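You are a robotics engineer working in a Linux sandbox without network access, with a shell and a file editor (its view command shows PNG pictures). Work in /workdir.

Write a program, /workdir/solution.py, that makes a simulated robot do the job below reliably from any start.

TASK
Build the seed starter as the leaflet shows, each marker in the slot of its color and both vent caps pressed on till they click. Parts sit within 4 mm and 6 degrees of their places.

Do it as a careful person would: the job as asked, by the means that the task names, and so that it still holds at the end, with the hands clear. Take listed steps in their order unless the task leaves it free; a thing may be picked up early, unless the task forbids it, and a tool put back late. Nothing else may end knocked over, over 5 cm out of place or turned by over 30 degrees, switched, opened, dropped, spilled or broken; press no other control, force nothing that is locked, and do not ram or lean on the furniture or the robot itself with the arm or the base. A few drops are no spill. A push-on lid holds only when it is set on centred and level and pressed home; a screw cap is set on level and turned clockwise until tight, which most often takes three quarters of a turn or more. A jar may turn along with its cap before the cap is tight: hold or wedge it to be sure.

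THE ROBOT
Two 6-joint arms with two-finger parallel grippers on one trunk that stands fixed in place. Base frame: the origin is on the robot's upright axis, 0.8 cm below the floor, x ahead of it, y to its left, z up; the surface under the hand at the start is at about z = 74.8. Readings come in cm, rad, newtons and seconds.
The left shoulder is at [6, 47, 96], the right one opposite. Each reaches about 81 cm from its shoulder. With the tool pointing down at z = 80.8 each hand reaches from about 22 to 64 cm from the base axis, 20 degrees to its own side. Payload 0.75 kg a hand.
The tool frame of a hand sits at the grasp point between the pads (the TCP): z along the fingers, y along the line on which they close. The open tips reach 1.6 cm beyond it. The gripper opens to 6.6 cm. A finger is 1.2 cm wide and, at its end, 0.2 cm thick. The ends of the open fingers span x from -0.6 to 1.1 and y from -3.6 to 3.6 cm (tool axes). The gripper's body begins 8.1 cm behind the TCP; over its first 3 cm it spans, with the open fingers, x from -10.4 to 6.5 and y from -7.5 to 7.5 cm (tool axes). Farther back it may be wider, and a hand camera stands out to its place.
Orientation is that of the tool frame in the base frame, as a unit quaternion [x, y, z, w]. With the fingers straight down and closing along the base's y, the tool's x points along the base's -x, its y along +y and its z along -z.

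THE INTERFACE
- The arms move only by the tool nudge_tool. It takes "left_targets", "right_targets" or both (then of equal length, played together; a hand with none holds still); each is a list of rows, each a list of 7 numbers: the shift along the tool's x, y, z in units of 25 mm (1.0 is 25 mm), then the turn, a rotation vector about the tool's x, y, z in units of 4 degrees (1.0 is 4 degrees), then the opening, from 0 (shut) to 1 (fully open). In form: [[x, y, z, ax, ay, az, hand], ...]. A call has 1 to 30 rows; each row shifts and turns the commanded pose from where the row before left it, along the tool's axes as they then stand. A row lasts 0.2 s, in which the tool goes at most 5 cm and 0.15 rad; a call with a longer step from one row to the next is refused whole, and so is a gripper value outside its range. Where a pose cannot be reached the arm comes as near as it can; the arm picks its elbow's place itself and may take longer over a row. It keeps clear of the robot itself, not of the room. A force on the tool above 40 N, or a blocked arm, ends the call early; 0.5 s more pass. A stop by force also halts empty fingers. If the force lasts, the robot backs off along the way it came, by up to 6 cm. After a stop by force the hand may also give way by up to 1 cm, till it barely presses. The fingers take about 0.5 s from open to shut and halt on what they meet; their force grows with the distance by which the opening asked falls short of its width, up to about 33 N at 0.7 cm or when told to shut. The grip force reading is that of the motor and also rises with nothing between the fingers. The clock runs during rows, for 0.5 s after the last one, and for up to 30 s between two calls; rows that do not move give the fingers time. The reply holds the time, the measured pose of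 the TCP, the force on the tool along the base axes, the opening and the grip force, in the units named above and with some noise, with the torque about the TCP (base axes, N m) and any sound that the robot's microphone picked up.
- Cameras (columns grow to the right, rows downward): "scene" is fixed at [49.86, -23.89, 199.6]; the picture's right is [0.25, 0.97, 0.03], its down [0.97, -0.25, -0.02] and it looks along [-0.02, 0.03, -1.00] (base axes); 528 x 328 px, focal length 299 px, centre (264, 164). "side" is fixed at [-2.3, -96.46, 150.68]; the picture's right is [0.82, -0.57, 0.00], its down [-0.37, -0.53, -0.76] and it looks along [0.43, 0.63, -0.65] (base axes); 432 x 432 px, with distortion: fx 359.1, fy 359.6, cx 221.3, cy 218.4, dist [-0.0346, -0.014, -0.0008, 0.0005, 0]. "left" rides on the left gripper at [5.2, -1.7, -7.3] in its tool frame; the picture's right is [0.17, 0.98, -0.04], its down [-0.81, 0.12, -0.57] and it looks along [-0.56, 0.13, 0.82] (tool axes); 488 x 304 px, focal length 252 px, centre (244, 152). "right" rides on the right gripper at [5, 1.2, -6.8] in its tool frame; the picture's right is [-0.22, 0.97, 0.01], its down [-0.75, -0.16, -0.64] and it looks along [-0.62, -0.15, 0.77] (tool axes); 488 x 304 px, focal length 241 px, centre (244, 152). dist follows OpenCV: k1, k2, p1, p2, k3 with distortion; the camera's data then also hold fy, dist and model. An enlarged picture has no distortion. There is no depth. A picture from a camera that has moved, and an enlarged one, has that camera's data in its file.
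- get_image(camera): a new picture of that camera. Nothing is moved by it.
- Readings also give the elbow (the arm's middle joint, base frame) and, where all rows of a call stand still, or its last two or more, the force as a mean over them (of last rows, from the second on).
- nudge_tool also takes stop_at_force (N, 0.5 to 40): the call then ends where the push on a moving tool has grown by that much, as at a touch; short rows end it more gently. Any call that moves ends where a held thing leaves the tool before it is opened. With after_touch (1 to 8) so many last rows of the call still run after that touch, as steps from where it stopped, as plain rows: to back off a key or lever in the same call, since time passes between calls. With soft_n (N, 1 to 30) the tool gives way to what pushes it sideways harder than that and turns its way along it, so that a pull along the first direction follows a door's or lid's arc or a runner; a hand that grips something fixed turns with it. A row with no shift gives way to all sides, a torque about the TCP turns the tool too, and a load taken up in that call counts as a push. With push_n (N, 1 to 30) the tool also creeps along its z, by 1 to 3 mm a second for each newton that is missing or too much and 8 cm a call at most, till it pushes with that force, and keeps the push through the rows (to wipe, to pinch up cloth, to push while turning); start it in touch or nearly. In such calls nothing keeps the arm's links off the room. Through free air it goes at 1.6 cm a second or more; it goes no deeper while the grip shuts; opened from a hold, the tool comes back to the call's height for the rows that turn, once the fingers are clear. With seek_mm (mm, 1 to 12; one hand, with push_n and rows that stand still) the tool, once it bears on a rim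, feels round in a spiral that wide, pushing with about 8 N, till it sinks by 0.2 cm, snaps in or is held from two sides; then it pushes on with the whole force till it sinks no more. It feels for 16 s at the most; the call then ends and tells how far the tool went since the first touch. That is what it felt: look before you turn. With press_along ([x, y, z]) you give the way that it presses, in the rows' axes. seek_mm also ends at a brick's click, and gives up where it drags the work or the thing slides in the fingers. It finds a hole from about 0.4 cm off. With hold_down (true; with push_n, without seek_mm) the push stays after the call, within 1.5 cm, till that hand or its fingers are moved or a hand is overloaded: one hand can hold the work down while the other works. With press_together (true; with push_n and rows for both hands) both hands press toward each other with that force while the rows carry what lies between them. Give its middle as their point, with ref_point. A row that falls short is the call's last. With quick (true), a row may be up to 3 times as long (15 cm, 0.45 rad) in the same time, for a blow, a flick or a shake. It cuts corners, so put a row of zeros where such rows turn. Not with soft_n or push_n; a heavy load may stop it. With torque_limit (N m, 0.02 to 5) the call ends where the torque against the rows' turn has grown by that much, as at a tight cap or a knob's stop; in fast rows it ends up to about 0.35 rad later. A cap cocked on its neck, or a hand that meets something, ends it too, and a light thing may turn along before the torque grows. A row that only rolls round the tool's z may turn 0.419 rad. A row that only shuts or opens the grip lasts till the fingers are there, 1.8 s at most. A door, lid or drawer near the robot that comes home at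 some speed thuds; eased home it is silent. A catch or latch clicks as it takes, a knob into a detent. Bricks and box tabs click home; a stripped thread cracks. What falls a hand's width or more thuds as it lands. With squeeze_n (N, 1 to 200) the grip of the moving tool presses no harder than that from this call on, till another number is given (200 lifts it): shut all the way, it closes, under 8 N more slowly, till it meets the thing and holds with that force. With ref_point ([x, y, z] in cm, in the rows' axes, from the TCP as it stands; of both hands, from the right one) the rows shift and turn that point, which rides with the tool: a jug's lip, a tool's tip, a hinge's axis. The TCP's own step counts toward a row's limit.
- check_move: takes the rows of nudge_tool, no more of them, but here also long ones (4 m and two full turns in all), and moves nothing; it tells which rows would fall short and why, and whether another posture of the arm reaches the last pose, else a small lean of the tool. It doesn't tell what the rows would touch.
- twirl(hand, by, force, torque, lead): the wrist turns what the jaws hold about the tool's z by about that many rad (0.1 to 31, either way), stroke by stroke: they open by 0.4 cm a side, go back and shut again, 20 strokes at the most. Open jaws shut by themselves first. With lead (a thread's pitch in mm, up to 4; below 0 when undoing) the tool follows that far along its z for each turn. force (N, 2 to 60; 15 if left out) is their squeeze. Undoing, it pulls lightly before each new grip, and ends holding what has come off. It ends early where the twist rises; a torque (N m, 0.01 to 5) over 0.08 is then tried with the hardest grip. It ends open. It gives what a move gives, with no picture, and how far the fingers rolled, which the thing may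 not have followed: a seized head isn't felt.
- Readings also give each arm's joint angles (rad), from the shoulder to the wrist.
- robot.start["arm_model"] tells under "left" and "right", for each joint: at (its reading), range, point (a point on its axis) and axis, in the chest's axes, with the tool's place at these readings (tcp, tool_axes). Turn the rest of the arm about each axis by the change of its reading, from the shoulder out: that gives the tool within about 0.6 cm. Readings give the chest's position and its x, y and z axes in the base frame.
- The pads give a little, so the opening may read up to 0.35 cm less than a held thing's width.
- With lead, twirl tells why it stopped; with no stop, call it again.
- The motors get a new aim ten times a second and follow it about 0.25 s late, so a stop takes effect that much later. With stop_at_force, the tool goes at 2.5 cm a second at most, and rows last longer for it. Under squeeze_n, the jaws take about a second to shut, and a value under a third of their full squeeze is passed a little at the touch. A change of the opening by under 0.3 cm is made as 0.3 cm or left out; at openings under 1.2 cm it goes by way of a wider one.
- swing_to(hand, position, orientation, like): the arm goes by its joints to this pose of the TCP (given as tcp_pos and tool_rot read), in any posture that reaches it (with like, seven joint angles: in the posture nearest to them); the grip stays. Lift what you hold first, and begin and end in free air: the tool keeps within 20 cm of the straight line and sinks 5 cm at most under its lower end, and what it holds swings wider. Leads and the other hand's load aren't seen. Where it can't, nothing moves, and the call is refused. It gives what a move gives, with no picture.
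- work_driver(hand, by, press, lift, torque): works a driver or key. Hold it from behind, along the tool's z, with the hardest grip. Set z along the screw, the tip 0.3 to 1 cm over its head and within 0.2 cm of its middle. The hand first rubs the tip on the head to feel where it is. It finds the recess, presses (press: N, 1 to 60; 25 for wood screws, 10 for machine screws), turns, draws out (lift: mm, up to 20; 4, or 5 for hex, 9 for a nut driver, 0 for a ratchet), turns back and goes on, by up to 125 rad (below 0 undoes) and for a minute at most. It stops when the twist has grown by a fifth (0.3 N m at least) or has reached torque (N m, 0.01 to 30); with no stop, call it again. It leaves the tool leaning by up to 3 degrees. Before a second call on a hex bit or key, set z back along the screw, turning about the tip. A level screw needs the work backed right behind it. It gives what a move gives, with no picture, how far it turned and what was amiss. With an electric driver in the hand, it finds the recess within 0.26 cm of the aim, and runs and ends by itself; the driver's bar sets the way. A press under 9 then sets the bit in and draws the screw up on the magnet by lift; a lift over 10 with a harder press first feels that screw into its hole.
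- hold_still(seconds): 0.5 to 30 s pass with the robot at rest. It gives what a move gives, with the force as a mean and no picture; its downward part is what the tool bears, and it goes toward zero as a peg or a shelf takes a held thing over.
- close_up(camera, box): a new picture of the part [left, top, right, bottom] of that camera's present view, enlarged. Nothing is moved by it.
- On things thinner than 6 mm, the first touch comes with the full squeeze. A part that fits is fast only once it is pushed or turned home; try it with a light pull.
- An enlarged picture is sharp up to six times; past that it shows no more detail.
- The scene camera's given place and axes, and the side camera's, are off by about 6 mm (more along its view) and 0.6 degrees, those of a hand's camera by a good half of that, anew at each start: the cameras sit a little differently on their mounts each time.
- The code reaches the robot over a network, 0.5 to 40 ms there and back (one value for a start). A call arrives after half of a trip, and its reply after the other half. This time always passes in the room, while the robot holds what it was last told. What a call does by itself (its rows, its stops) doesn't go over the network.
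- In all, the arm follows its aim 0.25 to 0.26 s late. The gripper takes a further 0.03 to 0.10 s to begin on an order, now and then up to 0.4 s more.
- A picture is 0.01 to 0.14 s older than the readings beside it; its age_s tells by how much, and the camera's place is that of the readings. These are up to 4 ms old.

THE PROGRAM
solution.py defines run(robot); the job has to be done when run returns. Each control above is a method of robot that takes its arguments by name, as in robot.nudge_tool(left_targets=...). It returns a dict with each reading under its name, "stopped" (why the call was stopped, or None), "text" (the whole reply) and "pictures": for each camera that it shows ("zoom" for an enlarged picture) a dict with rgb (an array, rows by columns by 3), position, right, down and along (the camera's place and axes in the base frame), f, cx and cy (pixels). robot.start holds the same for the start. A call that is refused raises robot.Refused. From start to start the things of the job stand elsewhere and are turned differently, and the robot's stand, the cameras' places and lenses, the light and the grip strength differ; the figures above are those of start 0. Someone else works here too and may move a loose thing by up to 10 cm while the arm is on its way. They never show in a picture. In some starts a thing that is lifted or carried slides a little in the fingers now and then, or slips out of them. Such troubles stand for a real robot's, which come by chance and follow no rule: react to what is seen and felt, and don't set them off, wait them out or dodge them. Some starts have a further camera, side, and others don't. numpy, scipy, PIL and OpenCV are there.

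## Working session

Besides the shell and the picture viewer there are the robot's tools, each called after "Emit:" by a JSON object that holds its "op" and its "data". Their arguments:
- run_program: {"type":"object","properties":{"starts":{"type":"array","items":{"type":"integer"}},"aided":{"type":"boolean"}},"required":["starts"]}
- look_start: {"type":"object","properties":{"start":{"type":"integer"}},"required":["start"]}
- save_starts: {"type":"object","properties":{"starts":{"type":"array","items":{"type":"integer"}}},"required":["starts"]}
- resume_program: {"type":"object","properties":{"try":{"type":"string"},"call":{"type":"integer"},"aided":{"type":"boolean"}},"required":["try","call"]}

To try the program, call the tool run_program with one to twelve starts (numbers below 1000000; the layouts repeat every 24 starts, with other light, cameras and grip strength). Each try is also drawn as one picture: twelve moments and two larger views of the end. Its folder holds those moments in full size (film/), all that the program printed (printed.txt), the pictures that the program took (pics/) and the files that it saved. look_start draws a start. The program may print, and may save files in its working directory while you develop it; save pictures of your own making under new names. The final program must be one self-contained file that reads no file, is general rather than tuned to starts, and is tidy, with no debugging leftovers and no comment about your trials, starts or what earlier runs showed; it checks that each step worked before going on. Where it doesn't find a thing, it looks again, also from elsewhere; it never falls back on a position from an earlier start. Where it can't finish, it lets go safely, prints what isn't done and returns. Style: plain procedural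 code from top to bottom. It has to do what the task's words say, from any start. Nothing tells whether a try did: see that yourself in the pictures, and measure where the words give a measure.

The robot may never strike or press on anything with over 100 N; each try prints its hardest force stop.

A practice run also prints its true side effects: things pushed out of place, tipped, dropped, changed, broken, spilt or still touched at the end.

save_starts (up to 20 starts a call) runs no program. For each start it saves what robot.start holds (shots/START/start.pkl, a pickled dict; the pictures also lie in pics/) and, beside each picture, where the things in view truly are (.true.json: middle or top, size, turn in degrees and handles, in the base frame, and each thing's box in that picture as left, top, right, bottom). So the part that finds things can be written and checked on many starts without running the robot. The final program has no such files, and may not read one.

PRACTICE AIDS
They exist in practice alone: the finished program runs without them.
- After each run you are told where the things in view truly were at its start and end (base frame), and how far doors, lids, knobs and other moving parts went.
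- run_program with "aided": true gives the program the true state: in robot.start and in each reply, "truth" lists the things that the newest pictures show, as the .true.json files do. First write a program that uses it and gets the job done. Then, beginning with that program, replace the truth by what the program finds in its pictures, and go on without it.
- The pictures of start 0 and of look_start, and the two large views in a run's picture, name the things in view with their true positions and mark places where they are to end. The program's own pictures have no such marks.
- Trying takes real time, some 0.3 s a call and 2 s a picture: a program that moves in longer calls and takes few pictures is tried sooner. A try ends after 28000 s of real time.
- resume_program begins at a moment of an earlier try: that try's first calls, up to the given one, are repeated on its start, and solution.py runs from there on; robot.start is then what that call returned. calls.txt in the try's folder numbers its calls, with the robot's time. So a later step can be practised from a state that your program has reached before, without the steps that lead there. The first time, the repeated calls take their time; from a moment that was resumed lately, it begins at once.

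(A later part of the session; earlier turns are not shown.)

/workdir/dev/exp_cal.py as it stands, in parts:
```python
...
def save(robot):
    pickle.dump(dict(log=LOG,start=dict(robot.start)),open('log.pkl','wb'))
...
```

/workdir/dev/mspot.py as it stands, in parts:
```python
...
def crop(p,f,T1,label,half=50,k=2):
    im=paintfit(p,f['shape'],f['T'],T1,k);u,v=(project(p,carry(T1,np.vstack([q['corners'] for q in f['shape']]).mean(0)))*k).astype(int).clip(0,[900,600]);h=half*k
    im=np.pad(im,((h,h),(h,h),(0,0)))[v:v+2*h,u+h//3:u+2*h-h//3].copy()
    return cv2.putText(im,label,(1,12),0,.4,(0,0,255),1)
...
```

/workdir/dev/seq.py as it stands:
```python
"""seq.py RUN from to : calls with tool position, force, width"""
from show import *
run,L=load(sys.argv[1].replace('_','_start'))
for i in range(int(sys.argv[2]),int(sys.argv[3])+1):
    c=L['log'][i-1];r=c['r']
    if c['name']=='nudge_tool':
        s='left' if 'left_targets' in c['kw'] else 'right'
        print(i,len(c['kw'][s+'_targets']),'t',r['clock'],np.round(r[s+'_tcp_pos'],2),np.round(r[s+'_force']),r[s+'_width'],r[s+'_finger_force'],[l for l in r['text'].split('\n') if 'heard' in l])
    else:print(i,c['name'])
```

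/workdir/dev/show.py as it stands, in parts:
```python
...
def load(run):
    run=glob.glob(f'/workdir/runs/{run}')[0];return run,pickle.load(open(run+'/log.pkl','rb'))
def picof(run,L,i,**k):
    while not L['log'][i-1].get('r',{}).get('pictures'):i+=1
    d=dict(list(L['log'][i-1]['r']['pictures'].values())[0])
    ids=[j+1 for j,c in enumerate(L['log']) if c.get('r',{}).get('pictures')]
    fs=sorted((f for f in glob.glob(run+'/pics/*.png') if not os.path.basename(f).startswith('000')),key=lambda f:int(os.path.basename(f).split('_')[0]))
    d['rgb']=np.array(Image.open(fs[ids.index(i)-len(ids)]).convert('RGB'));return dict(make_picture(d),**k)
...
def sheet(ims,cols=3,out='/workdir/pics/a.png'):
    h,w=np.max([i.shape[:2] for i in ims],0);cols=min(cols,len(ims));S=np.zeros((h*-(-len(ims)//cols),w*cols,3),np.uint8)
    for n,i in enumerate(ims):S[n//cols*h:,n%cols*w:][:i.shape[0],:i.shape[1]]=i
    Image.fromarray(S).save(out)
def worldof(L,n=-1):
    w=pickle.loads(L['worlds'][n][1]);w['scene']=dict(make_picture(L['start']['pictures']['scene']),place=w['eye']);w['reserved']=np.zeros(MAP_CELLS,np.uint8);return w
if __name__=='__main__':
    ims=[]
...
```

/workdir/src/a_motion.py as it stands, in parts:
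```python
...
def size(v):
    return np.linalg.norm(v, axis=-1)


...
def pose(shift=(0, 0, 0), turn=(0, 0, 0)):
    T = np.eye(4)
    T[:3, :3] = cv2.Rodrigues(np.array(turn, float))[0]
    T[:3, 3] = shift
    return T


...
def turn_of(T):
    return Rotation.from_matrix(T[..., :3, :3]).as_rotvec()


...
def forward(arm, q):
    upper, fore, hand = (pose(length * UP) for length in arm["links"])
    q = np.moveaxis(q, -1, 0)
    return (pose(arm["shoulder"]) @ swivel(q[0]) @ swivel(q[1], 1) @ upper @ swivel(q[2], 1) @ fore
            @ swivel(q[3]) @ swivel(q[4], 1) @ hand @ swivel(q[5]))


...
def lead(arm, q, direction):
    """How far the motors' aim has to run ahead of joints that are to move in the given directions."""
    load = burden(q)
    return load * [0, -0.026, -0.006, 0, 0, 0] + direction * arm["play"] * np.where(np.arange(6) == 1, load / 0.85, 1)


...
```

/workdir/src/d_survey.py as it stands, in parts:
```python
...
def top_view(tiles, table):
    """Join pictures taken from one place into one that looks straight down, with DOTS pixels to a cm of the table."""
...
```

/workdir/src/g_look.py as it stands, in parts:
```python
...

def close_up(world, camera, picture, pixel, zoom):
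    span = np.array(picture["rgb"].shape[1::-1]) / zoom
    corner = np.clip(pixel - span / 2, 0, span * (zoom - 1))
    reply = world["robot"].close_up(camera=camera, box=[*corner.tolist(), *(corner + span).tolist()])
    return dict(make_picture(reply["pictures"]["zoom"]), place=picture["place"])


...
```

```bash
cd /workdir && W=130 ./t 036_75 'PICK pot' 105 'recheck'
```

```text
288 PICK pot left [61 16] lean .38 w 4.97 to 1
290 fit#111 spot .95 111 [-.14 .1 -.2] [.1 .4 0]
292 fit#112 spot .96 138 [-.06 .02 .01] [.1 .1 0]
295 picked width 4.90
297 fit#113 load .96 130 [0 -.02 .01] [-.2 0 0]
300 fit#115 load .94 186 [-.02 0 .01] [0 .1 -.2]
300 fit#117 spot_host .89 194 [-.01 -.01 -.11] [-.3 .1 .1]
300 fit#118 hand .83 95 [.02 -.03 -.02] [0 0 0]
306 pecks 3 bite [-.12 .06 -.57] [-8 11 1]
307 down [.2 -.06 .73] [3 -5 5]
311 fit#119 confirm .81 86 [-.15 .06 -.73] [.6 1.1 .4]
311 fit#120 spot_host .88 181 [.03 .06 -.12] [-.2 .1 0]
311 confirm .81 [-.09 .07 -.04] .02
311 place ok
311 PICK pot left [33 19] lean .25 w 4.97 to 5
313 fit#121 spot .97 120 [-.03 0 -.02] [.3 .3 0]
315 fit#122 spot .99 144 [-.05 .05 -.03] [.1 0 0]
317 picked width 4.90
319 fit#123 load .96 129 [.02 -.14 .03] [-.3 -.1 0]
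320 TEXT stop 13 (left hand): the held thing left the tool SYNC
320 place FAILED
334 SURVEY 22
334 PICK pot left [27 28] lean .25 w 4.97 to 5
336 fit#125 spot .79 95 [-.05 -.03 -.02] [-.1 .3 0]
338 fit#126 spot .82 118 [-.09 .02 -.01] [0 .1 0]
340 picked width 4.90
342 fit#127 load .84 112 [.07 .05 .04] [.3 .1 0]
345 fit#129 load .91 193 [-.01 -.02 0] [0 .2 0]
345 fit#131 spot_host .79 215 [.02 .09 -.1] [-.1 .1 -.1]
345 fit#132 hand .98 118 [.03 .01 -.04] [0 0 0]
351 pecks 3 bite [.09 0 -.43] [-6 11 0]
352 down [-.01 .18 .64] [1 -2 1]
356 fit#133 confirm .88 98 [-.26 .11 -.53] [.7 1.4 0]
356 fit#134 spot_host .85 271 [-.16 .02 -.08] [-.1 .2 0]
356 confirm .88 [-.17 .2 .03] .03
356 place ok
356 PICK pot left [27 28] lean .13 w 4.97 to 0
358 fit#135 spot .06 6 [2.22 .46 -.01] [0 0 0]
358 PICK FAILED width 6.60
369 SURVEY 22 pot(38,14 lying) pot z8.3 t1.50
369 PICK pot right [38 14] lean .50 w 4.97 to 2
371 fit#136 spot .08 11 [.12 .71 .18] [-.3 -2 3.9]
371 PICK FAILED width 6.58
382 SURVEY 21
382 PICK pot left [30 5] lean .13 w 4.97 to 0
384 fit#137 spot .94 116 [-.02 -.04 -.01] [.1 .3 0]
386 fit#138 spot .94 138 [-.02 .01 -.06] [0 .1 0]
388 picked width 4.90
390 fit#139 load .94 127 [.03 -.08 -.01] [-.2 .4 0]
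393 fit#141 load .95 192 [0 -.02 -.02] [-.1 .1 -.1]
393 fit#143 spot_host .76 120 [.06 -.01 -.15] [-.1 .3 .3]
393 fit#144 hand .84 106 [0 -.04 -.03] [0 0 0]
397 pecks 1 bite [-.07 .03 -.39] [-8 7 1]
398 down [.01 .01 .6] [1 -1 3]
402 fit#145 confirm .85 98 [-.24 .1 -.48] [1.2 1.9 -.1]
402 fit#146 spot_host .81 174 [.06 .02 -.12] [-.2 0 -.4]
402 confirm .85 [-.27 .18 .01] .04
402 place ok
402 PICK pot left [26 39] lean .00 w 4.97 to 3
404 fit#147 spot .96 122 [-.07 -.08 .01] [-.1 .3 0]
406 fit#148 spot .99 148 [-.09 .03 -.03] [0 .2 0]
408 picked width 4.90
410 fit#149 load .99 136 [-.07 .02 .03] [.1 0 0]
413 fit#151 load .08 22 [0 0 0] [0 0 0]
413 fit#153 spot_host .54 136 [.39 -.01 -.04] [-.1 .3 .7]
413 fit#154 hand .23 26 [.03 -.12 .01] [0 0 0]
427 NOT HOMED 11 [.02 -.08 .72]
432 fit#155 load .07 20 [0 0 0] [0 0 0]
432 fit#157 spot_host .49 101 [-.16 .3 -.36] [-.7 .5 -1]
432 fit#158 hand .56 38 [.04 -.06 .01] [0 0 0]
446 NOT HOMED 11 [-.05 .17 .03]
452 fit#159 load .05 14 [0 0 0] [0 0 0]
452 fit#161 spot_host .61 254 [-.11 .13 -.09] [.2 .1 .1]
452 fit#162 hand .30 28 [.01 -.01 0] [0 0 0]
461 pecks 6 bite [.07 .42 .06] [-5 4 5]
462 TEXT the left : [-.68, -.69, -1.02] | stop 3 (left hand): it sank SYNC
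462 felt [1.14 .7 3.02 .02 -.02 -.01] [-3 0 8]
463 TEXT the left : [-1.05, -.96, -2.46] | stop 3 (left hand): it sank SYNC
463 felt [2.64 .89 .51 .01 -.02 -.03] [-5 2 6]
467 fit#163 confirm .12 16 [-.22 -.37 -.03] [2 -1.3 -.4]
467 fit#164 spot_host .45 209 [-.05 -.1 -.08] [.1 .1 0]
467 confirm .12 [2.51 .63 .46] .06
469 fit#165 confirm .08 9 [-.16 -.12 .13] [.6 -.6 -.2]
469 fit#166 spot_host .53 294 [-.08 -.14 -.1] [.2 .1 .1]
469 confirm .08 [2.59 .92 .64] .04
471 fit#167 confirm .10 10 [.12 .49 .2] [-2.2 .4 .1]
471 fit#168 spot_host .57 222 [-.02 -.08 -.07] [0 0 0]
471 confirm .10 [2.85 1.44 .7] .03
471 place FAILED
482 SURVEY 21 pot(37,7 lying) pot z7.4 t1.36
482 PICK pot left [37 7] lean .13 w 4.97 to 4
484 fit#169 spot .15 19 [.28 -.59 .84] [1.7 .7 .5]
484 PICK FAILED width 6.60
495 SURVEY 20
495 PICK pot left [34 28] lean .13 w 4.97 to 4
497 fit#170 spot .86 105 [-.06 -.01 -.08] [.1 .3 0]
499 fit#171 spot .97 142 [-.04 0 .03] [0 .2 0]
501 picked width 4.90
503 fit#172 load .96 130 [.08 -.02 .01] [.1 -.4 0]
506 fit#174 load .26 59 [0 0 0] [0 0 0]
506 fit#176 spot_host .53 186 [.15 .14 -.17] [0 .4 .4]
506 fit#177 hand .51 61 [-.02 -.09 0] [0 0 0]
511 NOT HOMED 2 [1.5 .77 .44]
517 fit#178 load .06 14 [0 0 0] [0 0 0]
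517 fit#180 spot_host .31 75 [.19 .02 -.21] [.1 0 .1]
```

```bash
cd /workdir && cat > dev/ov.py <<'E'
"""ov.py RUN x y half [from to]: crops of all overviews around a point"""
from show import *
def views(run,L):
    w=worldof(L);grp=[]
    for i,c in enumerate(L['log']+[dict(name='',kw={})],1):
        if c['name']=='close_up' and c['kw']['camera']=='scene':grp.append(i)
        else:
            if len(grp)>3:yield grp[-1],(lambda g=grp:top_view([picof(run,L,j,place=w['eye']) for j in g],w['table']))
            grp=[]
if __name__=='__main__':
    run,L=load(sys.argv[1].replace('_','_start'));x,y,h=map(float,sys.argv[2:5]);a,b=map(int,sys.argv[5:7] or (0,9999));ims=[]
    for i,v in views(run,L):
        if a<=i<=b:
            r,c=((np.array([x,y])-CORNER)*DOTS).astype(int);n=int(h*DOTS)
            ims.append(cv2.putText(v()['rgb'][max(0,r-n):r+n,max(0,c-n):c+n].astype(np.uint8).copy(),str(i),(3,14),0,.5,(255,0,0),1))
    sheet(ims,max(1,int(1500/(2*h*DOTS))))
E
python3 dev/ov.py 036_73 43 -34 14 0 545; cp pics/a.png pics/b.png; python3 dev/ov.py 036_75 42 8 25 300 500
```

```text
(no output)
```

View /workdir/pics/b.png

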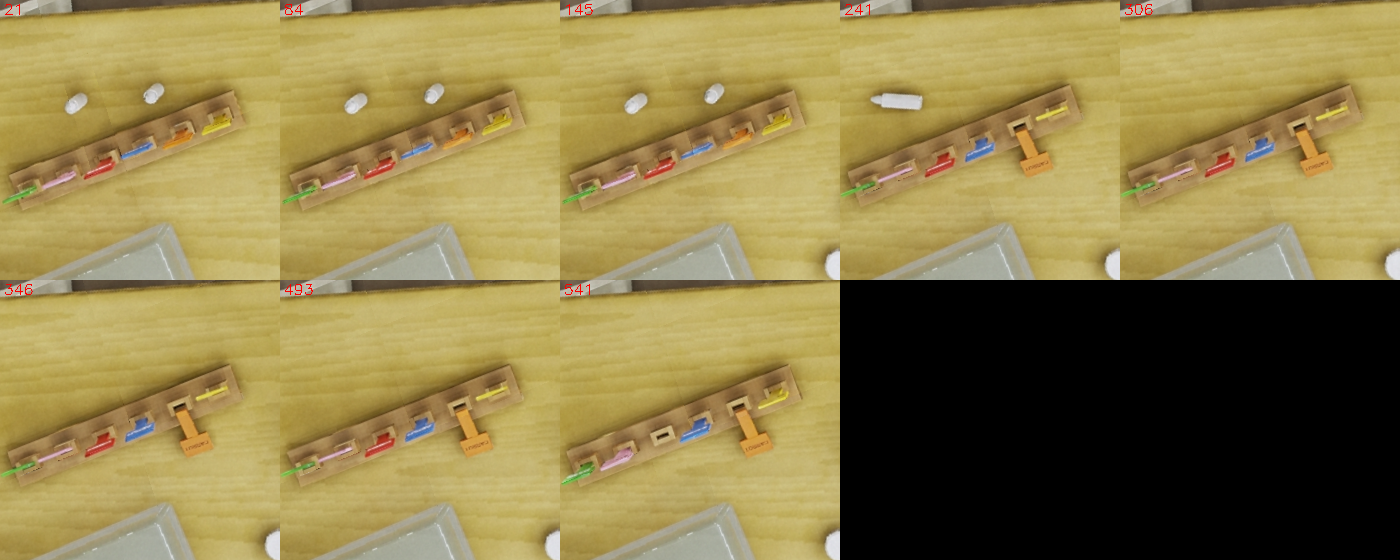

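View /workdir/pics/a.png

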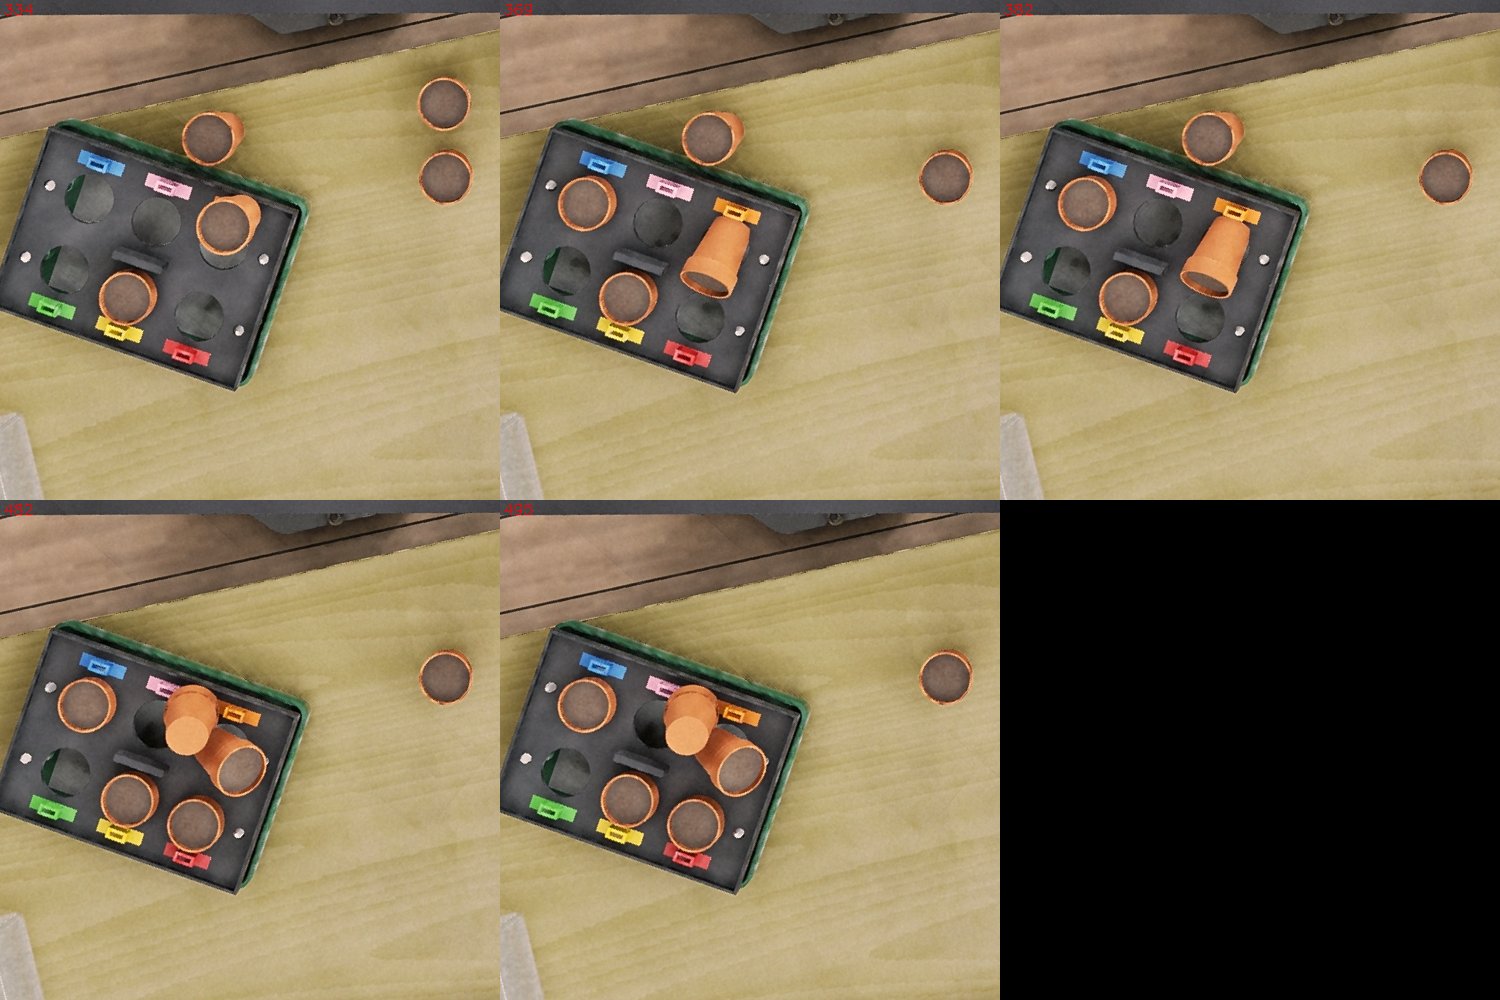

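```bash
cd /workdir && W=130 ./t 036_73 '^145 ' 48 'recheck'; python3 dev/seq.py 036_73 146 160
```

```text
145 SURVEY 22 leg(49,-19 lying)
145 slide ok
145 PICK leg right [49 -19] lean 1.38 w 1.33 to None
147 fit#50 spot 1.00 49 [-.1 -.02 0] [-.1 0 0]
151 fit#51 spot 1.00 55 [-.02 -.01 0] [0 0 0]
155 picked width 1.20
157 fit#52 load 1.00 56 [.04 .05 -.1] [.5 -.5 0]
160 fit#54 load 1.00 56 [-.09 0 -.01] [0 1 0]
164 set .06 [-10 -6 8]
167 set_down ok
167 PICK leg right [59 -11] lean .88 w 1.33 to 1
169 fit#56 spot 1.00 45 [-.06 -.06 .22] [-.2 0 0]
171 fit#57 spot .98 52 [-.05 .02 .04] [0 0 0]
173 picked width 1.20
175 fit#58 load .98 51 [-.05 .08 -.08] [1 .2 0]
179 fit#60 load .99 145 [-.02 0 .02] [0 .4 0]
179 fit#62 spot_host .85 71 [-.07 -.22 .3] [0 -.1 -1.7]
179 fit#63 hand .82 76 [0 .01 .01] [0 0 0]
188 pecks 6 bite [.06 .05 -.2] [-3 -6 4]
189 TEXT the right : [-.02, .07, -1.33] | stop 3 (right hand): it sank SYNC
189 felt [.43 .24 -.08 .01 -.03 0] [-4 -6 7]
193 fit#64 confirm .85 28 [-.18 -.15 -.01] [-1 -.2 0]
193 fit#65 spot_host .87 90 [.04 .11 .32] [.2 -.4 1.6]
193 confirm .85 [.26 -.07 -.1] .03
193 fit#66 gapes .39 12 [.09 -.02 .03] [0 0 0]
193 place ok
193 PICK leg right [38 -32] lean .62 w 1.33 to 0
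195 fit#67 spot 1.00 39 [-.17 -.04 .12] [-.1 .1 0]
197 fit#68 spot 1.00 50 [-.06 .01 0] [-.2 .1 0]
199 picked width 1.18
201 fit#69 load 1.00 46 [.01 .01 -.02] [-.1 0 0]
204 fit#71 load .99 115 [-.01 -.01 0] [-.2 0 0]
204 fit#73 spot_host .85 81 [-.16 .23 .3] [0 -.2 1.3]
204 fit#74 hand .94 94 [-.03 0 0] [0 0 0]
217 pecks 10 bite [.03 -.08 -.11] [-7 -11 5]
218 TEXT the right : [.01, .0, -.27]
218 felt [.35 -.11 -.23 -.02 -.05 .03] [-1 0 9]
220 TEXT right hand out of reach, approached as far as the arm can: row 1 (row 1: the arm can't take that pose from this posture
222 fit#75 confirm 1.00 21 [-.21 .15 .18] [-.3 -.2 0]
222 fit#76 spot_host .93 112 [-.11 .04 .12] [-.1 .4 .7]
222 confirm 1.00 [-.02 -.01 .01] .06
222 fit#77 gapes .62 10 [.06 -.04 .03] [0 0 0]
222 place ok
222 PICK leg right [39 -40] lean .25 w 1.33 to 3
224 fit#78 spot 1.00 36 [-.21 .09 .09] [0 .1 0]
228 fit#79 spot .20 9 [.19 -.45 .03] [0 0 0]
228 PICK FAILED width 3.09
241 SURVEY 22 leg(39,-40 lying)
146 23 t 284.4 [ 52.77 -16.34  80.08] [2. 0. 2.] 3.15 0.0 []
147 get_image
148 5 t 286.0 [ 51.84 -15.79  77.81] [12.  8. -3.] 3.15 0.0 []
149 2 t 287.0 [ 52.11 -16.6   77.34] [-7. -4.  2.] 3.15 0.1 []
150 3 t 288.1 [ 52.01 -15.73  78.05] [10.  6. -3.] 3.15 0.1 []
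151 get_image
152 5 t 289.7 [ 51.77 -16.56  75.51] [ 0. -1.  3.] 3.15 0.0 []
153 2 t 290.6 [ 51.49 -16.32  75.7 ] [-12.  -8.   2.] 3.15 0.0 []
154 2 t 291.6 [ 51.88 -16.46  75.75] [-0.  0.  2.] 3.15 0.1 []
155 4 t 293.1 [ 51.9  -16.49  75.75] [-3. -1.  1.] 1.2 28.1 []
156 6 t 294.8 [ 52.2  -16.48  79.01] [12.  8. -4.] 1.2 28.2 []
157 get_image
158 30 t 301.5 [ 56.32 -13.97  80.03] [13.  7. -3.] 1.2 28.4 []
159 4 t 302.8 [ 56.26 -14.05  77.2 ] [1. 1. 3.] 1.2 28.5 []
160 get_image
```

```bash
cd /workdir && python3 dev/seq.py 036_73 194 202; python3 dev/seq.py 036_73 218 229; python3 dev/show.py 036_73 67 68 69 78 79;  python3 - <<'E'
import sys;sys.path.insert(0,'dev')
from show import *
np.set_printoptions(precision=3,suppress=True)
run,L=load('036_start73')
for i in range(217,230):
    c=L['log'][i-1]
    if 'aim' in c:print(i,c['aim'],c['q'],[l for l in c['r']['text'].split('\n') if 'reach' in l])
E
```

```text
194 17 t 378.4 [ 34.86 -31.28  81.16] [0. 1. 3.] 3.09 0.0 []
195 get_image
196 5 t 380.0 [ 36.01 -32.13  78.87] [-3. -1.  3.] 3.09 0.0 []
197 get_image
198 4 t 381.4 [ 36.97 -32.66  77.45] [-4. -2.  3.] 3.09 0.0 []
199 4 t 383.4 [ 37.04 -32.64  77.36] [-4. -2.  2.] 1.18 28.4 []
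200 6 t 385.1 [ 37.08 -32.58  79.83] [ 2.  2. -5.] 1.18 27.4 []
201 get_image
202 27 t 391.1 [48.04  8.72 81.67] [1. 1. 3.] 1.18 27.9 []
218 3 t 432.9 [49.63  8.42 78.5 ] [ 8. 12.  7.] 1.2 27.3 []
219 2 t 433.9 [49.62  8.4  78.5 ] [ 7. 11.  7.] 1.2 28.2 []
220 4 t 435.6 [49.66  8.44 78.51] [ 6.  8. -1.] 2.5 0.1 []
221 7 t 437.6 [48.14  4.2  79.2 ] [ 8. 10. -4.] 2.5 0.0 []
222 get_image
223 21 t 442.9 [ 37.92 -40.62  79.52] [-1.  0.  2.] 3.09 0.0 []
224 get_image
225 4 t 444.3 [ 38.29 -40.54  77.6 ] [-2. -2.  1.] 3.09 0.1 []
226 5 t 445.8 [ 38.28 -40.3   78.05] [ 3. -0. -5.] 3.09 0.0 []
227 4 t 447.1 [ 38.08 -40.16  78.26] [-1.  0. -4.] 3.09 0.0 []
228 get_image
229 26 t 452.9 [  4.84 -22.98 100.88] [ 0. -0. -3.] 3.09 0.0 []
217 [ 0.901  1.299  0.542  0.071  0.636 -0.076] [ 0.893  1.299  0.555  0.071  0.634 -0.077] []
218 [ 0.901  1.299  0.542  0.071  0.636 -0.076] [ 0.886  1.302  0.624  0.132  0.515 -0.155] []
219 [ 0.886  1.277  0.618  0.132  0.515 -0.155] [ 0.886  1.301  0.626  0.132  0.514 -0.156] []
220 [ 0.886  1.277  0.618  0.132  0.515 -0.155] [ 0.885  1.301  0.628  0.135  0.507 -0.16 ] ["right hand out of reach, approached as far as the arm can: row 1 (row 1: the arm can't take that pose from this posture; short by 0.0 cm and 0.07 rad)"]
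221 [ 0.873  1.072  0.888  0.153  0.435 -0.185] [ 0.858  1.116  0.981  0.238  0.351 -0.282] []
223 [ 0.349  0.374  2.065 -0.34   0.615  1.417] [ 0.31   0.438  2.099 -0.378  0.517  1.423] []
225 [ 0.35   0.452  2.06  -0.389  0.539  1.463] [ 0.311  0.507  2.091 -0.433  0.462  1.488] []
226 [ 0.35   0.434  2.06  -0.385  0.539  1.453] [ 0.319  0.493  2.09  -0.424  0.475  1.47 ] []
227 [ 0.35   0.434  2.06  -0.385  0.539  1.453] [ 0.326  0.486  2.088 -0.413  0.493  1.468] []
229 [ 1.585 -0.188  1.881  0.052  1.407 -0.046] [ 1.58  -0.189  1.934  0.048  1.384 -0.036] []
```

View /workdir/pics/a.png

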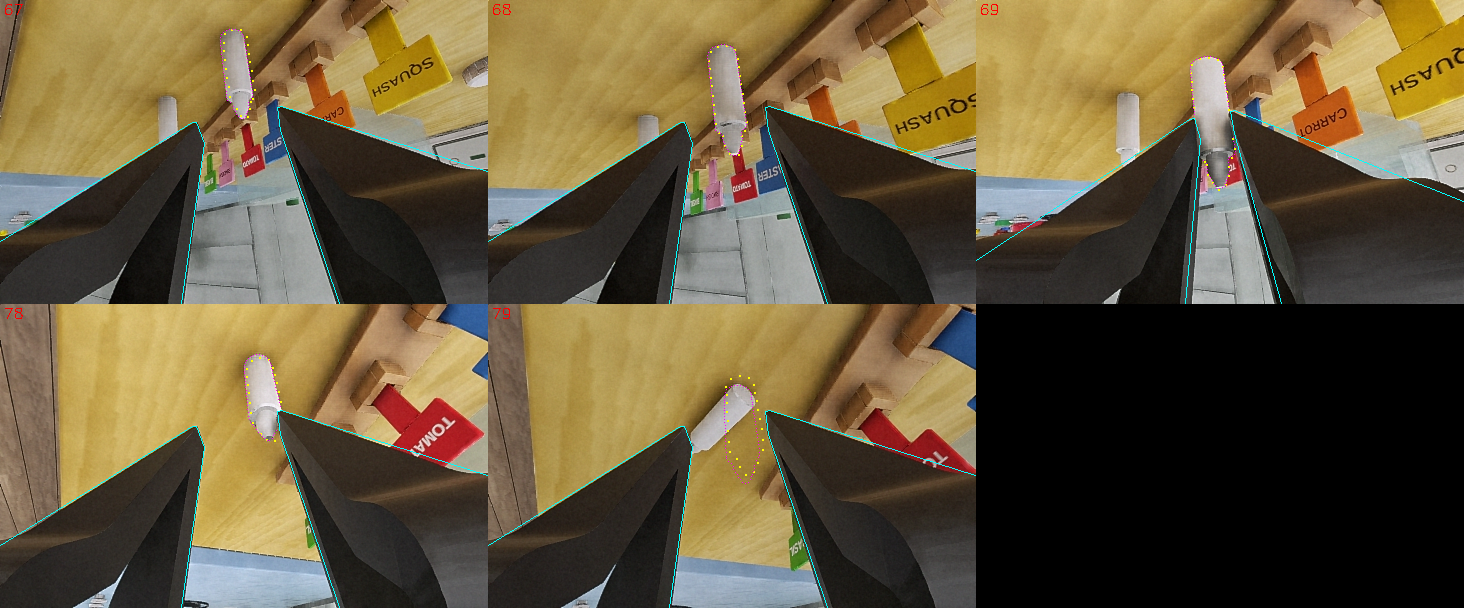

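```bash
cd /workdir && cat > dev/desync.py <<'E'
from show import *
import collections
np.set_printoptions(precision=3,suppress=True,linewidth=150)
C=collections.defaultdict(list)
for run in sorted(glob.glob('/workdir/runs/'+sys.argv[1])):
    if not os.path.exists(run+'/log.pkl'):continue
    L=pickle.load(open(run+'/log.pkl','rb'));log=L['log']
    arm=dict(shoulder=np.zeros(3),links=[30,30,20])
    for i,c in enumerate(log):
        if c['name']!='nudge_tool' or 'r' not in c:continue
        t=c['r']['text'];key=('push' if 'push_n' in c['kw'] else '')+(' stopped' if c['r']['stopped'] else '')+(' reach' if 'out of reach' in t else '')+(' SYNC' if 'now the measured' in t else '')
        if key:
            nx=[d for d in log[i+1:i+9] if 'aim' in d and len(list(d['kw'].values())[0])>5 and 'push_n' not in d['kw']][:1]
            for d in nx:C[key].append((round(float(size(turn_of(inv(forward(arm,d['aim']))@forward(arm,d['q'])))),3),os.path.basename(run).replace('start',''),i+1))
for k,v in C.items():print(k,len(v),np.percentile([x[0] for x in v],[10,50,90]),sorted(v)[::-1][:8])
E
python3 dev/desync.py '0[23]*'; python3 - <<'E'
import sys;sys.path.insert(0,'dev')
from show import *
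run,L=load('036_start73')
for i in (189,218):print([l for l in L['log'][i-1]['r']['text'].split('\n') if not l.startswith(('left_','chest','right_'))],L['log'][i-2]['r']['clock'])
E
grep -l swing_to -r dev bak --include=*.py | head
```

```text
push 130 [0.041 0.079 0.095] [(0.111, '028_1', 734), (0.11, '030_6', 897), (0.105, '030_1', 469), (0.104, '034_62', 271), (0.104, '034_62', 270), (0.104, '034_62', 269), (0.104, '031_3', 682), (0.103, '030_10', 216)]
push stopped SYNC 132 [0.028 0.039 0.058] [(0.103, '030_10', 215), (0.095, '031_11', 751), (0.092, '032_19', 288), (0.091, '028_1', 598), (0.088, '035_68', 204), (0.087, '030_10', 189), (0.081, '035_51', 242), (0.081, '035_51', 241)]
 stopped SYNC 27 [0.015 0.031 0.046] [(0.111, '028_1', 667), (0.055, '036_75', 320), (0.047, '031_11', 713), (0.046, '032_5', 579), (0.044, '036_71', 652), (0.042, '036_71', 630), (0.041, '031_3', 769), (0.04, '036_71', 678)]
 stopped 4 [0.031 0.035 0.04 ] [(0.041, '031_3', 770), (0.036, '032_3', 785), (0.034, '031_11', 792), (0.029, '028_1', 672)]
 stopped reach SYNC 2 [0.134 0.164 0.193] [(0.2, '031_11', 710), (0.127, '031_11', 712)]
 reach 3 [0.039 0.041 0.046] [(0.047, '036_73', 220), (0.041, '034_55', 827), (0.038, '034_62', 199)]
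['clock: 369.3', "right joints allow a turn about the tool's z of: [1.745, -4.363]", 'the right tool went since the first touch: [-0.02, 0.07, -1.33]', 'stopped in row 3 (right hand): it sank and bears again, or is held from two sides; the commanded pose is now the measured one'] 365.7
['clock: 432.9', "right joints allow a turn about the tool's z of: [3.142, -2.793]", 'the right tool went since the first touch: [0.01, 0.0, -0.27]'] 414.8
dev/an5.py
dev/an6.py
```

```bash
cd /workdir && cat > dev/desync2.py <<'E'
from show import *
np.set_printoptions(precision=2,suppress=True,linewidth=150)
R=[]
for run in sorted(glob.glob('/workdir/runs/'+sys.argv[1])):
    if not os.path.exists(run+'/log.pkl'):continue
    L=pickle.load(open(run+'/log.pkl','rb'));log=L['log'];w=pickle.loads(L['worlds'][-1][1])
    for i,c in enumerate(log):
        if c['name']!='nudge_tool' or 'r' not in c or 'push_n' not in c['kw'] or c['r']['stopped']:continue
        s='left' if 'left_targets' in c['kw'] else 'right';arm=w['arms'][s=='right']
        p=[d for d in log[:i] if 'aim' in d][-1]
        if 'push_n' in p['kw']:continue
        P=np.eye(4);ok=False
        for d in log[i+1:i+9]:
            if d['name']!='nudge_tool':continue
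            if 'push_n' in d['kw'] or d['r']['stopped'] or s+'_targets' not in d['kw']:break
            for r in d['kw'][s+'_targets']:P=P@pose(np.array(r[:3])*2.5,np.radians(r[3:6])*4)
            if size(P[:3,3])>1.5:ok=True;break
        if not ok or 'q' not in d:continue
        C0=forward(arm,d['q']+lead(arm,d['q'],np.sign(d['q']-c['q'])))@inv(P);A=forward(arm,c['aim']);M=forward(arm,c['q']+lead(arm,c['q'],0))
        R.append(np.r_[(C0-A)[:3,3],100*size(turn_of(inv(A)@C0)),(C0-M)[:3,3],100*size(turn_of(inv(M)@C0)),c['r']['clock']-p['r']['clock']])
R=np.array(R);print(len(R));print(np.percentile(R,[5,25,50,75,95],axis=0))
E
python3 dev/desync2.py '03*'
```

```text
87
[[-1.3  -1.03 -5.48  0.54 -1.34 -1.02 -2.76  2.17 16.7 ]
 [-0.68 -0.3  -2.27  0.89 -0.77 -0.42 -2.25  3.16 16.85]
 [-0.31 -0.02 -1.39  1.42 -0.49  0.07 -2.    4.28 17.3 ]
 [ 0.15  0.25 -0.55  2.5  -0.08  0.62 -1.69  4.87 18.  ]
 [ 0.68  0.69 -0.18  4.33  0.19  0.94 -1.32  6.5  20.04]]
```

```bash
cd /workdir && cat > solution.py <<'E'
import numpy as np
def run(robot):
    def show(n,r):print(n,r['clock'],r['right_tcp_pos'],r['right_force'],[l[:110] for l in r['text'].split('\n') if not l.startswith(('left','right_','right j','chest','clock'))]);return r
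    def nd(n,rows,**k):return show(n,robot.nudge_tool(right_targets=rows,**k))
    r=show('s',robot.start)
    try:r=show('swing',robot.swing_to(hand='right',position=r['right_tcp_pos'],orientation=r['right_tool_rot'],like=r['right_joint angles']))
    except robot.Refused as e:print(e)
    nd('still',[[0,0,0,0,0,0,0]]*2)
    for k in range(2):nd('down',[[0,0,.04,0,0,0,0]]*4+[[0,0,-.04,0,0,0,0]]*4,stop_at_force=.5)
    nd('open',[[0,0,0,0,0,0,.5]]*3+[[0,0,-.3,0,0,0,.5]]*6)
    for k in range(4):r=nd('free',[[0,0,.04,0,0,0,.5]]*4+[[0,0,-.04,0,0,0,.5]]*8+[[0,0,.04,0,0,0,.5]]*4,stop_at_force=.5)
    try:r=show('swing',robot.swing_to(hand='right',position=r['right_tcp_pos'],orientation=r['right_tool_rot'],like=r['right_joint angles']))
    except robot.Refused as e:print(e)
E
```

```text
(no output)
```

Emit:
{"op": "resume_program", "data": {"try": "036_start73", "call": 218}}

```text
start 73: the program ran to its end; ended at 444 s after 10 calls; force stops 0; side effects: none; picture: runs/039_start73/film.png
truly, at the start (base frame, cm): water reservoir middle [55.4, -1.9, 75.2], turned 21.0 degrees; deck leg middle [45.5, -17.0, 76.2], turned -149.0 degrees; deck leg middle [38.4, -14.7, 76.2], turned -141.0 degrees; deck leg middle [39.0, -39.8, 76.2], turned -147.0 degrees; deck leg middle [38.0, -32.1, 76.2], turned -177.0 degrees; pot deck middle [64.5, 32.2, 75.0], turned -69.0 degrees; sown pot middle [33.6, 25.9, 76.7], turned 4.0 degrees; tomato marker middle [44.8, -36.7, 77.2], turned -69.0 degrees; sown pot middle [47.1, 26.7, 76.7], turned -57.0 degrees; squash marker middle [40.5, -25.6, 77.2], turned -69.0 degrees; sown pot middle [29.0, 38.0, 76.7], turned -142.0 degrees; basil marker middle [47.4, -44.2, 77.2], turned -69.0 degrees;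 sown pot middle [48.4, 17.0, 76.7], turned 171.0 degrees; carrot marker middle [41.9, -29.3, 77.2], turned -69.0 degrees; sown pot middle [36.5, 14.7, 76.7], turned -12.0 degrees; radish marker middle [45.9, -40.5, 77.2], turned -69.0 degrees
truly, at the end (base frame, cm): water reservoir middle [46.1, -1.2, 75.2], turned 54.0 degrees; deck leg middle [54.9, 5.0, 76.6], turned 175.0 degrees; deck leg middle [38.4, -14.7, 76.2], turned -141.0 degrees; deck leg middle [39.0, -39.8, 76.2], turned -147.0 degrees; deck leg middle [49.4, 9.1, 76.6], turned -96.0 degrees; pot deck middle [64.5, 32.2, 75.0], turned -69.0 degrees; sown pot middle [33.6, 25.9, 76.7], turned 4.0 degrees; tomato marker middle [44.8, -36.7, 77.2], turned -69.0 degrees; sown pot middle [47.1, 26.7, 76.7], turned -57.0 degrees; squash marker middle [40.5, -25.6, 77.2], turned -69.0 degrees; sown pot middle [29.0, 38.0, 76.7], turned -142.0 degrees; basil marker middle [47.4, -44.2, 77.2], turned -69.0 degrees; sown pot middle [48.4, 17.0, 76.7], turned 171.0 degrees; carrot marker middle [41.9, -29.3, 77.2], turned -69.0 degrees; sown pot middle [36.5, 14.7, 76.7], turned -12.0 degrees; radish marker middle [45.9, -40.5, 77.2], turned -69.0 degrees
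s 432.9 [49.6, 8.42, 78.52] [8.8, 11.7, 6.1] ['the right tool went since the first touch: [0.01, 0.0, -0.27]']
swing 433.7 [49.59, 8.41, 78.52] [-2.3, -2.7, 7.7] []
still 434.6 [49.59, 8.41, 78.52] [-1.7, -2.9, 6.7] []
down 435.7 [49.64, 8.45, 78.53] [5.8, 5.6, 3.0] ['stopped in row 3 (right hand): the force on the tool changed by as much as was asked; the commanded pose now l']
down 436.6 [49.64, 8.45, 78.53] [3.5, 3.3, 1.6] ['stopped in row 2 (right hand): the force on the tool changed by as much as was asked; the commanded pose now l']
open 439.1 [47.67, 6.1, 80.93] [7.8, 11.4, -3.8] []
free 440.1 [47.6, 6.05, 80.85] [0.3, -0.7, -0.1] ['stopped in row 3 (right hand): the force on the tool changed by as much as was asked; the commanded pose now l']
free 440.8 [47.65, 6.08, 80.91] [1.6, 2.0, 0.0] ['stopped in row 1 (right hand): the force on the tool changed by as much as was asked; the commanded pose now l']
free 441.8 [47.65, 6.07, 80.91] [0.2, -0.7, 0.0] ['stopped in row 2 (right hand): the force on the tool changed by as much as was asked; the commanded pose now l']
free 443.0 [47.65, 6.07, 80.91] [-0.8, -1.0, 0.3] ['stopped in row 3 (right hand): the force on the tool changed by as much as was asked; the commanded pose now l']
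swing 443.8 [47.45, 5.87, 80.12] [0.2, 1.0, 2.1] []
```

```bash
cd /workdir && grep -rh "commanded pose now l" runs/*/printed.txt runs/*/trace.txt | grep -o "commanded pose now l.*" | sort | uniq -c | sort -rn | head -5; grep -rh -i "swing" runs/0[01]*/printed.txt | cut -c1-200 | head -5; cat src/h_calib.py | sed -n 60,116p
```

```text
      6 commanded pose now l']
      5 commanded pose now lies on the row's line, as far along as the tool got
    spots = angles_for(arm, np.array([T for _, T in options])) * [3, 2.5, 1.5, 0.8, 1, 0.35]
    order = [size(spots - np.median(spots, axis=0)).argmin()]
    while len(order) < min(count, len(options)):
        order.append(size(spots[:, None] - spots[order]).min(1).argmax())
    for k in range(1, len(order)):
        order[k:] = sorted(order[k:], key=lambda index: size((spots[index] - spots[order[k - 1]]) * [1, 1, 1, 1, 1, 3]))
    return [options[index] for index in order]


def sight(world, arm, thing, radius):
    """Measure a large part with the hand's camera, for the calibration."""
    pictures, shape = look(world, arm), shape_of(world, thing)
    slack = (5, 5, 5, 0.2, 0.2, 0.3)
    found = locate(pictures, shape, thing["pose"], slack, radius, np.linspace(-0.05, 0.05, 2 * round(radius) + 1) * radius)
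    found = locate(pictures, shape, found["pose"], slack)
    if found["share"] < 0.55 or found["count"] < 80:
        return None
    seen = inv(pictures[0]["place"]) @ found["pose"]
    turn = seen[:3, :3]
    lever = np.block([[turn, np.cross(seen[:3, 3], turn.T).T], [0 * turn, turn]])
    scatter = lever @ inv(found["weight"] + np.eye(6)) @ lever.T + np.diag(np.repeat([0.05, 0.002], 3) ** 2)
    return {"arm": arm, "q": arm["q"], "thing": thing, "seen": seen, "scale": world["scale"], "trust": np.linalg.cholesky(inv(scatter)).T}


def get_bearings(world):
    """Find the parts, then show the large ones to both hands until the arms' errors are known."""
    for arm in world["arms"]:
        mount_camera(arm)
        measure_play(arm)
    for _ in range(3):
        view = overview(world)
        world["scale"] = find_scale(world, view)
        if world["scale"]:
            break
    else:
        return False
    survey(world, view)
    sightings = []
    for _ in range(3):
        lacking = [arm for arm in world["arms"] if sum(sighting["arm"] is arm for sighting in sightings) < 6]
        if not lacking:
            break
        for arm in lacking:
            for thing, T in viewpoints(world, arm, 9):
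                if travel(world, arm, T):
                    sighting = sight(world, arm, thing, 2 if sum(other["arm"] is arm for other in sightings) > 3 else 5)
                    if sighting:
                        sightings.append(sighting)
                        calibrate(world, sightings)
        survey(world)
        sightings = [sighting for sighting in sightings if any(sighting["thing"] is thing for thing in world["things"])]
        calibrate(world, sightings)
    world["corners"] = footprint(world)
    world["top"] = widened(paint(np.zeros(MAP_CELLS, np.uint8), world["corners"], 1), 0.6)
    return bool(sightings)
```

```bash
cd /workdir && for r in 02 03; do ./s $r; done 2>/dev/null | python3 -c "
import sys,re
n=0
for l in sys.stdin:
    if 'dec' not in l: continue
    n+=1
    m=re.findall(r'(\w+>?[s.f]*\[SLIP@\d+\])',l)
    if m:print(l.split(':')[0],m,'built' if 'is built' in l else 'X')
print(n)"; W=130 ./t 036_71 'PICK dome' 36 'recheck'; python3 dev/seq.py 036_71 626 631;python3 dev/seq.py 036_71 649 653; python3 dev/seq.py 036_71 671 679
```

```text
6 ['potL[SLIP@582]', 'potL[SLIP@606]'] X
2 ['potR[SLIP@311]'] X
6 ['decL[SLIP@243]'] built
18 ['decL[SLIP@266]'] X
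19 ['potR[SLIP@448]'] X
62 ['potL[SLIP@400]'] built
65 ['potL>[SLIP@85]'] X
71 ['domR[SLIP@630]', 'domR[SLIP@652]', 'domR[SLIP@678]'] built
72 ['potL[SLIP@358]'] built
75 ['potL[SLIP@320]'] X
40
622 PICK dome right [65 -45] lean .25 w 4.05 to 0
624 fit#488 spot .87 186 [-.01 .02 -.09] [0 -.3 -.1]
627 fit#489 spot .92 192 [.02 -.02 -.01] [.1 -.1 -.1]
629 picked width 4.06
630 TEXT stop 6 (right hand): the held thing left the tool SYNC
643 SURVEY 22 dome(65,-45) dome z.0 t.00
645 fit#490 spot_host .86 278 [-.11 .07 -.14] [.1 -.1 .1]
645 PICK dome right [65 -45] lean .25 w 4.05 to 0
647 fit#491 spot .86 185 [-.01 -.03 -.11] [-.1 -.2 0]
649 fit#492 spot .92 193 [-.03 .06 -.01] [.2 -.1 -.1]
651 picked width 4.06
652 TEXT stop 6 (right hand): the held thing left the tool SYNC
665 SURVEY 22 dome(65,-44) dome z.0 t.00
667 fit#493 spot_host .76 241 [-.1 .08 -.02] [0 -.1 .1]
667 PICK dome right [65 -44] lean .13 w 1.41 to 0
669 fit#494 spot .89 153 [-.14 .12 -.25] [.2 .1 .1]
672 fit#495 spot .87 146 [.01 -.02 .01] [0 0 0]
675 picked width 1.43
677 fit#496 load .88 126 [.02 0 .04] [0 -.2 .2]
678 TEXT stop 6 (right hand): the held thing left the tool SYNC
678 place FAILED
691 SURVEY 22 dome(64,-45) dome z.0 t.00
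693 fit#498 spot_host .79 239 [-.12 .07 -.03] [0 -.1 .1]
693 PICK dome right [64 -45] lean .13 w 1.41 to 0
695 fit#499 spot .85 148 [-.17 .09 -.24] [.2 .1 -.1]
698 fit#500 spot .81 120 [.04 0 .04] [.1 .1 .1]
700 picked width 1.43
702 fit#501 load .84 109 [0 -.01 0] [-.1 -.1 0]
704 fit#503 load .91 122 [.02 -.05 .04] [-.3 0 .2]
708 fit#507 load .94 131 [.02 0 .01] [.1 0 -.1]
712 fit#511 load .88 77 [0 .01 0] [.1 0 -.1]
726 fit#516 SLID .93 131 [.01 .01 0] [.1 0 .1]
730 fit#519 SLID .87 117 [-.02 .1 -.63] [.7 .3 .1]
730 fit#520 seat_through_dome .60 102 [.02 .03 .01] [0 0 .1]
736 pecks 4 bite [-.09 .08 -.55] [-8 -10 -1]
737 down [-.1 .08 -.04] [10 10 2]
626 2 t 1005.7 [ 64.73 -44.9   84.67] [3. 1. 2.] 5.83 0.1 []
627 get_image
628 4 t 1007.2 [ 65.22 -44.92  83.18] [-10.  -0.   1.] 5.83 0.0 []
629 4 t 1008.7 [ 65.31 -44.95  83.16] [-5.  0.  3.] 4.06 33.4 []
630 6 t 1011.0 [ 65.29 -45.06  85.64] [ 4. -0.  1.] 0.0 25.8 []
631 2 t 1012.0 [ 65.29 -45.06  85.64] [4. 0. 0.] 0.0 25.6 []
649 get_image
650 4 t 1041.2 [ 65.3  -44.25  83.12] [-7. -1.  1.] 5.89 0.0 []
651 4 t 1042.8 [ 65.39 -44.31  83.13] [-4. -0.  2.] 4.06 33.1 []
652 6 t 1045.0 [ 65.46 -44.34  85.86] [ 3. -0.  0.] 0.0 25.5 []
653 2 t 1046.0 [ 65.46 -44.34  85.86] [ 3. -0.  0.] 0.0 26.1 []
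671 2 t 1073.5 [ 64.97 -44.59  84.92] [-14.   0.  -0.] 3.25 0.1 []
672 get_image
673 5 t 1075.1 [ 65.09 -43.94  83.01] [3. 0. 1.] 3.25 0.0 []
674 2 t 1076.1 [ 65.06 -44.27  82.97] [18. -0. -1.] 3.25 0.0 []
675 4 t 1077.6 [ 64.99 -44.26  82.95] [ 0.  0. -0.] 1.43 33.0 []
676 6 t 1079.4 [ 64.79 -44.28  85.25] [ 1.  0. -5.] 1.43 33.5 []
677 get_image
678 25 t 1081.8 [ 63.43 -44.32  94.86] [-0.  1. -0.] 0.0 23.2 []
679 2 t 1082.8 [ 63.43 -44.32  94.86] [-0.  1. -0.] 0.0 23.3 []
```

```bash
cd /workdir && cat > solution.py <<'E'
def run(robot):
    r=robot.get_image(camera='scene');print([(x['name'][:4],x['centre'],x.get('tilt')) for x in r['truth'] if 'marker' in x['name']])
E
```

```text
(no output)
```

Emit:
{"op": "resume_program", "data": {"try": "036_start69", "call": 425, "aided": true}}

```text
start 69: the program ran to its end; ended at 720 s after 1 calls; force stops 0; side effects: ss marker1 is still touched; picture: runs/040_start69/film.png
truly, at the start (base frame, cm): water reservoir middle [44.8, -1.4, 75.7], turned -86.0 degrees; deck leg middle [57.1, -4.5, 76.8], turned -62.0 degrees; deck leg middle [34.1, -12.4, 76.8], turned -37.0 degrees; deck leg middle [32.2, -19.3, 76.8], turned 94.0 degrees; deck leg middle [44.4, -29.9, 76.8], turned 140.0 degrees; pot deck middle [52.9, 36.3, 75.6], turned 45.0 degrees; sown pot middle [28.3, 12.5, 77.3], turned 79.0 degrees; tomato marker middle [35.0, -35.5, 77.7], turned -74.0 degrees; sown pot middle [25.5, 33.8, 77.3], turned 89.0 degrees; squash marker middle [31.7, -24.1, 77.7], turned -74.0 degrees; sown pot middle [22.3, 42.8, 77.3], turned 61.0 degrees; basil marker middle [37.0, -43.2, 77.7], turned -74.0 degrees; sown pot middle [28.5, 20.7, 77.3], turned -94.0 degrees; carrot marker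 middle [32.8, -27.9, 77.7], turned -74.0 degrees; sown pot middle [37.0, 21.6, 77.3], turned 110.0 degrees; radish marker middle [35.9, -39.4, 77.7], turned -74.0 degrees
truly, at the end (base frame, cm): water reservoir middle [42.1, -2.9, 75.7], turned -96.0 degrees; deck leg middle [46.5, 6.9, 77.2], turned -52.0 degrees; deck leg middle [39.8, 7.6, 77.2], turned -32.0 degrees; deck leg middle [44.4, -13.4, 77.2], turned 117.0 degrees; deck leg middle [37.6, -12.7, 77.2], turned 165.0 degrees; pot deck middle [42.1, -2.8, 79.7], turned -96.0 degrees; sown pot middle [44.8, -9.4, 77.7], turned 41.0 degrees; tomato marker middle [49.3, 2.9, 81.6], turned -96.0 degrees; sown pot middle [45.7, -3.0, 77.8], turned -172.0 degrees; squash marker middle [31.7, -24.1, 77.7], turned -75.0 degrees; sown pot middle [38.5, -2.4, 77.7], turned -108.0 degrees; basil marker middle [37.0, -43.2, 77.7], turned -74.0 degrees; sown pot middle [46.2, 3.3, 77.6], turned -101.0 degrees; carrot marker middle [32.9, -27.9, 77.7], turned -74.0 degrees; sown pot middle [37.9, -8.9, 77.6], turned 57.0 degrees; radish marker middle [35.9, -39.4, 77.7], turned -74.0 degrees
[('toma', [49.3, 2.9, 81.6], 6), ('squa', [31.7, -24.1, 77.7], 3), ('basi', [37.0, -43.2, 77.7], 3), ('carr', [32.9, -27.9, 77.7], 3), ('radi', [35.9, -39.4, 77.7], 3)]
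```

```bash
cd /workdir && ls runs/040_start69/* | head -30; python3 - <<'E'
from PIL import Image
import glob
fs=sorted(glob.glob('/workdir/runs/040_start69/pics/*.png'))
print([(f,Image.open(f).size) for f in fs]);im=Image.open('/workdir/runs/040_start69/film.png');print(im.size)
w,h=im.size;im.crop((0,int(h*.55),w,h)).save('/workdir/pics/a.png')
E
```

```text
runs/040_start69/calls.txt
runs/040_start69/film.png
runs/040_start69/printed.txt
runs/040_start69/solution.py

runs/040_start69/film:
00_0s.png
01_38s.png
02_64s.png
03_93s.png
04_121s.png
05_199s.png
06_257s.png
07_330s.png
08_414s.png
09_512s.png
10_639s.png
11_720s.png

runs/040_start69/pics:
468_scene.json
468_scene.png
[('/workdir/runs/040_start69/pics/468_scene.png', (528, 328))]
(1280, 1000)
```

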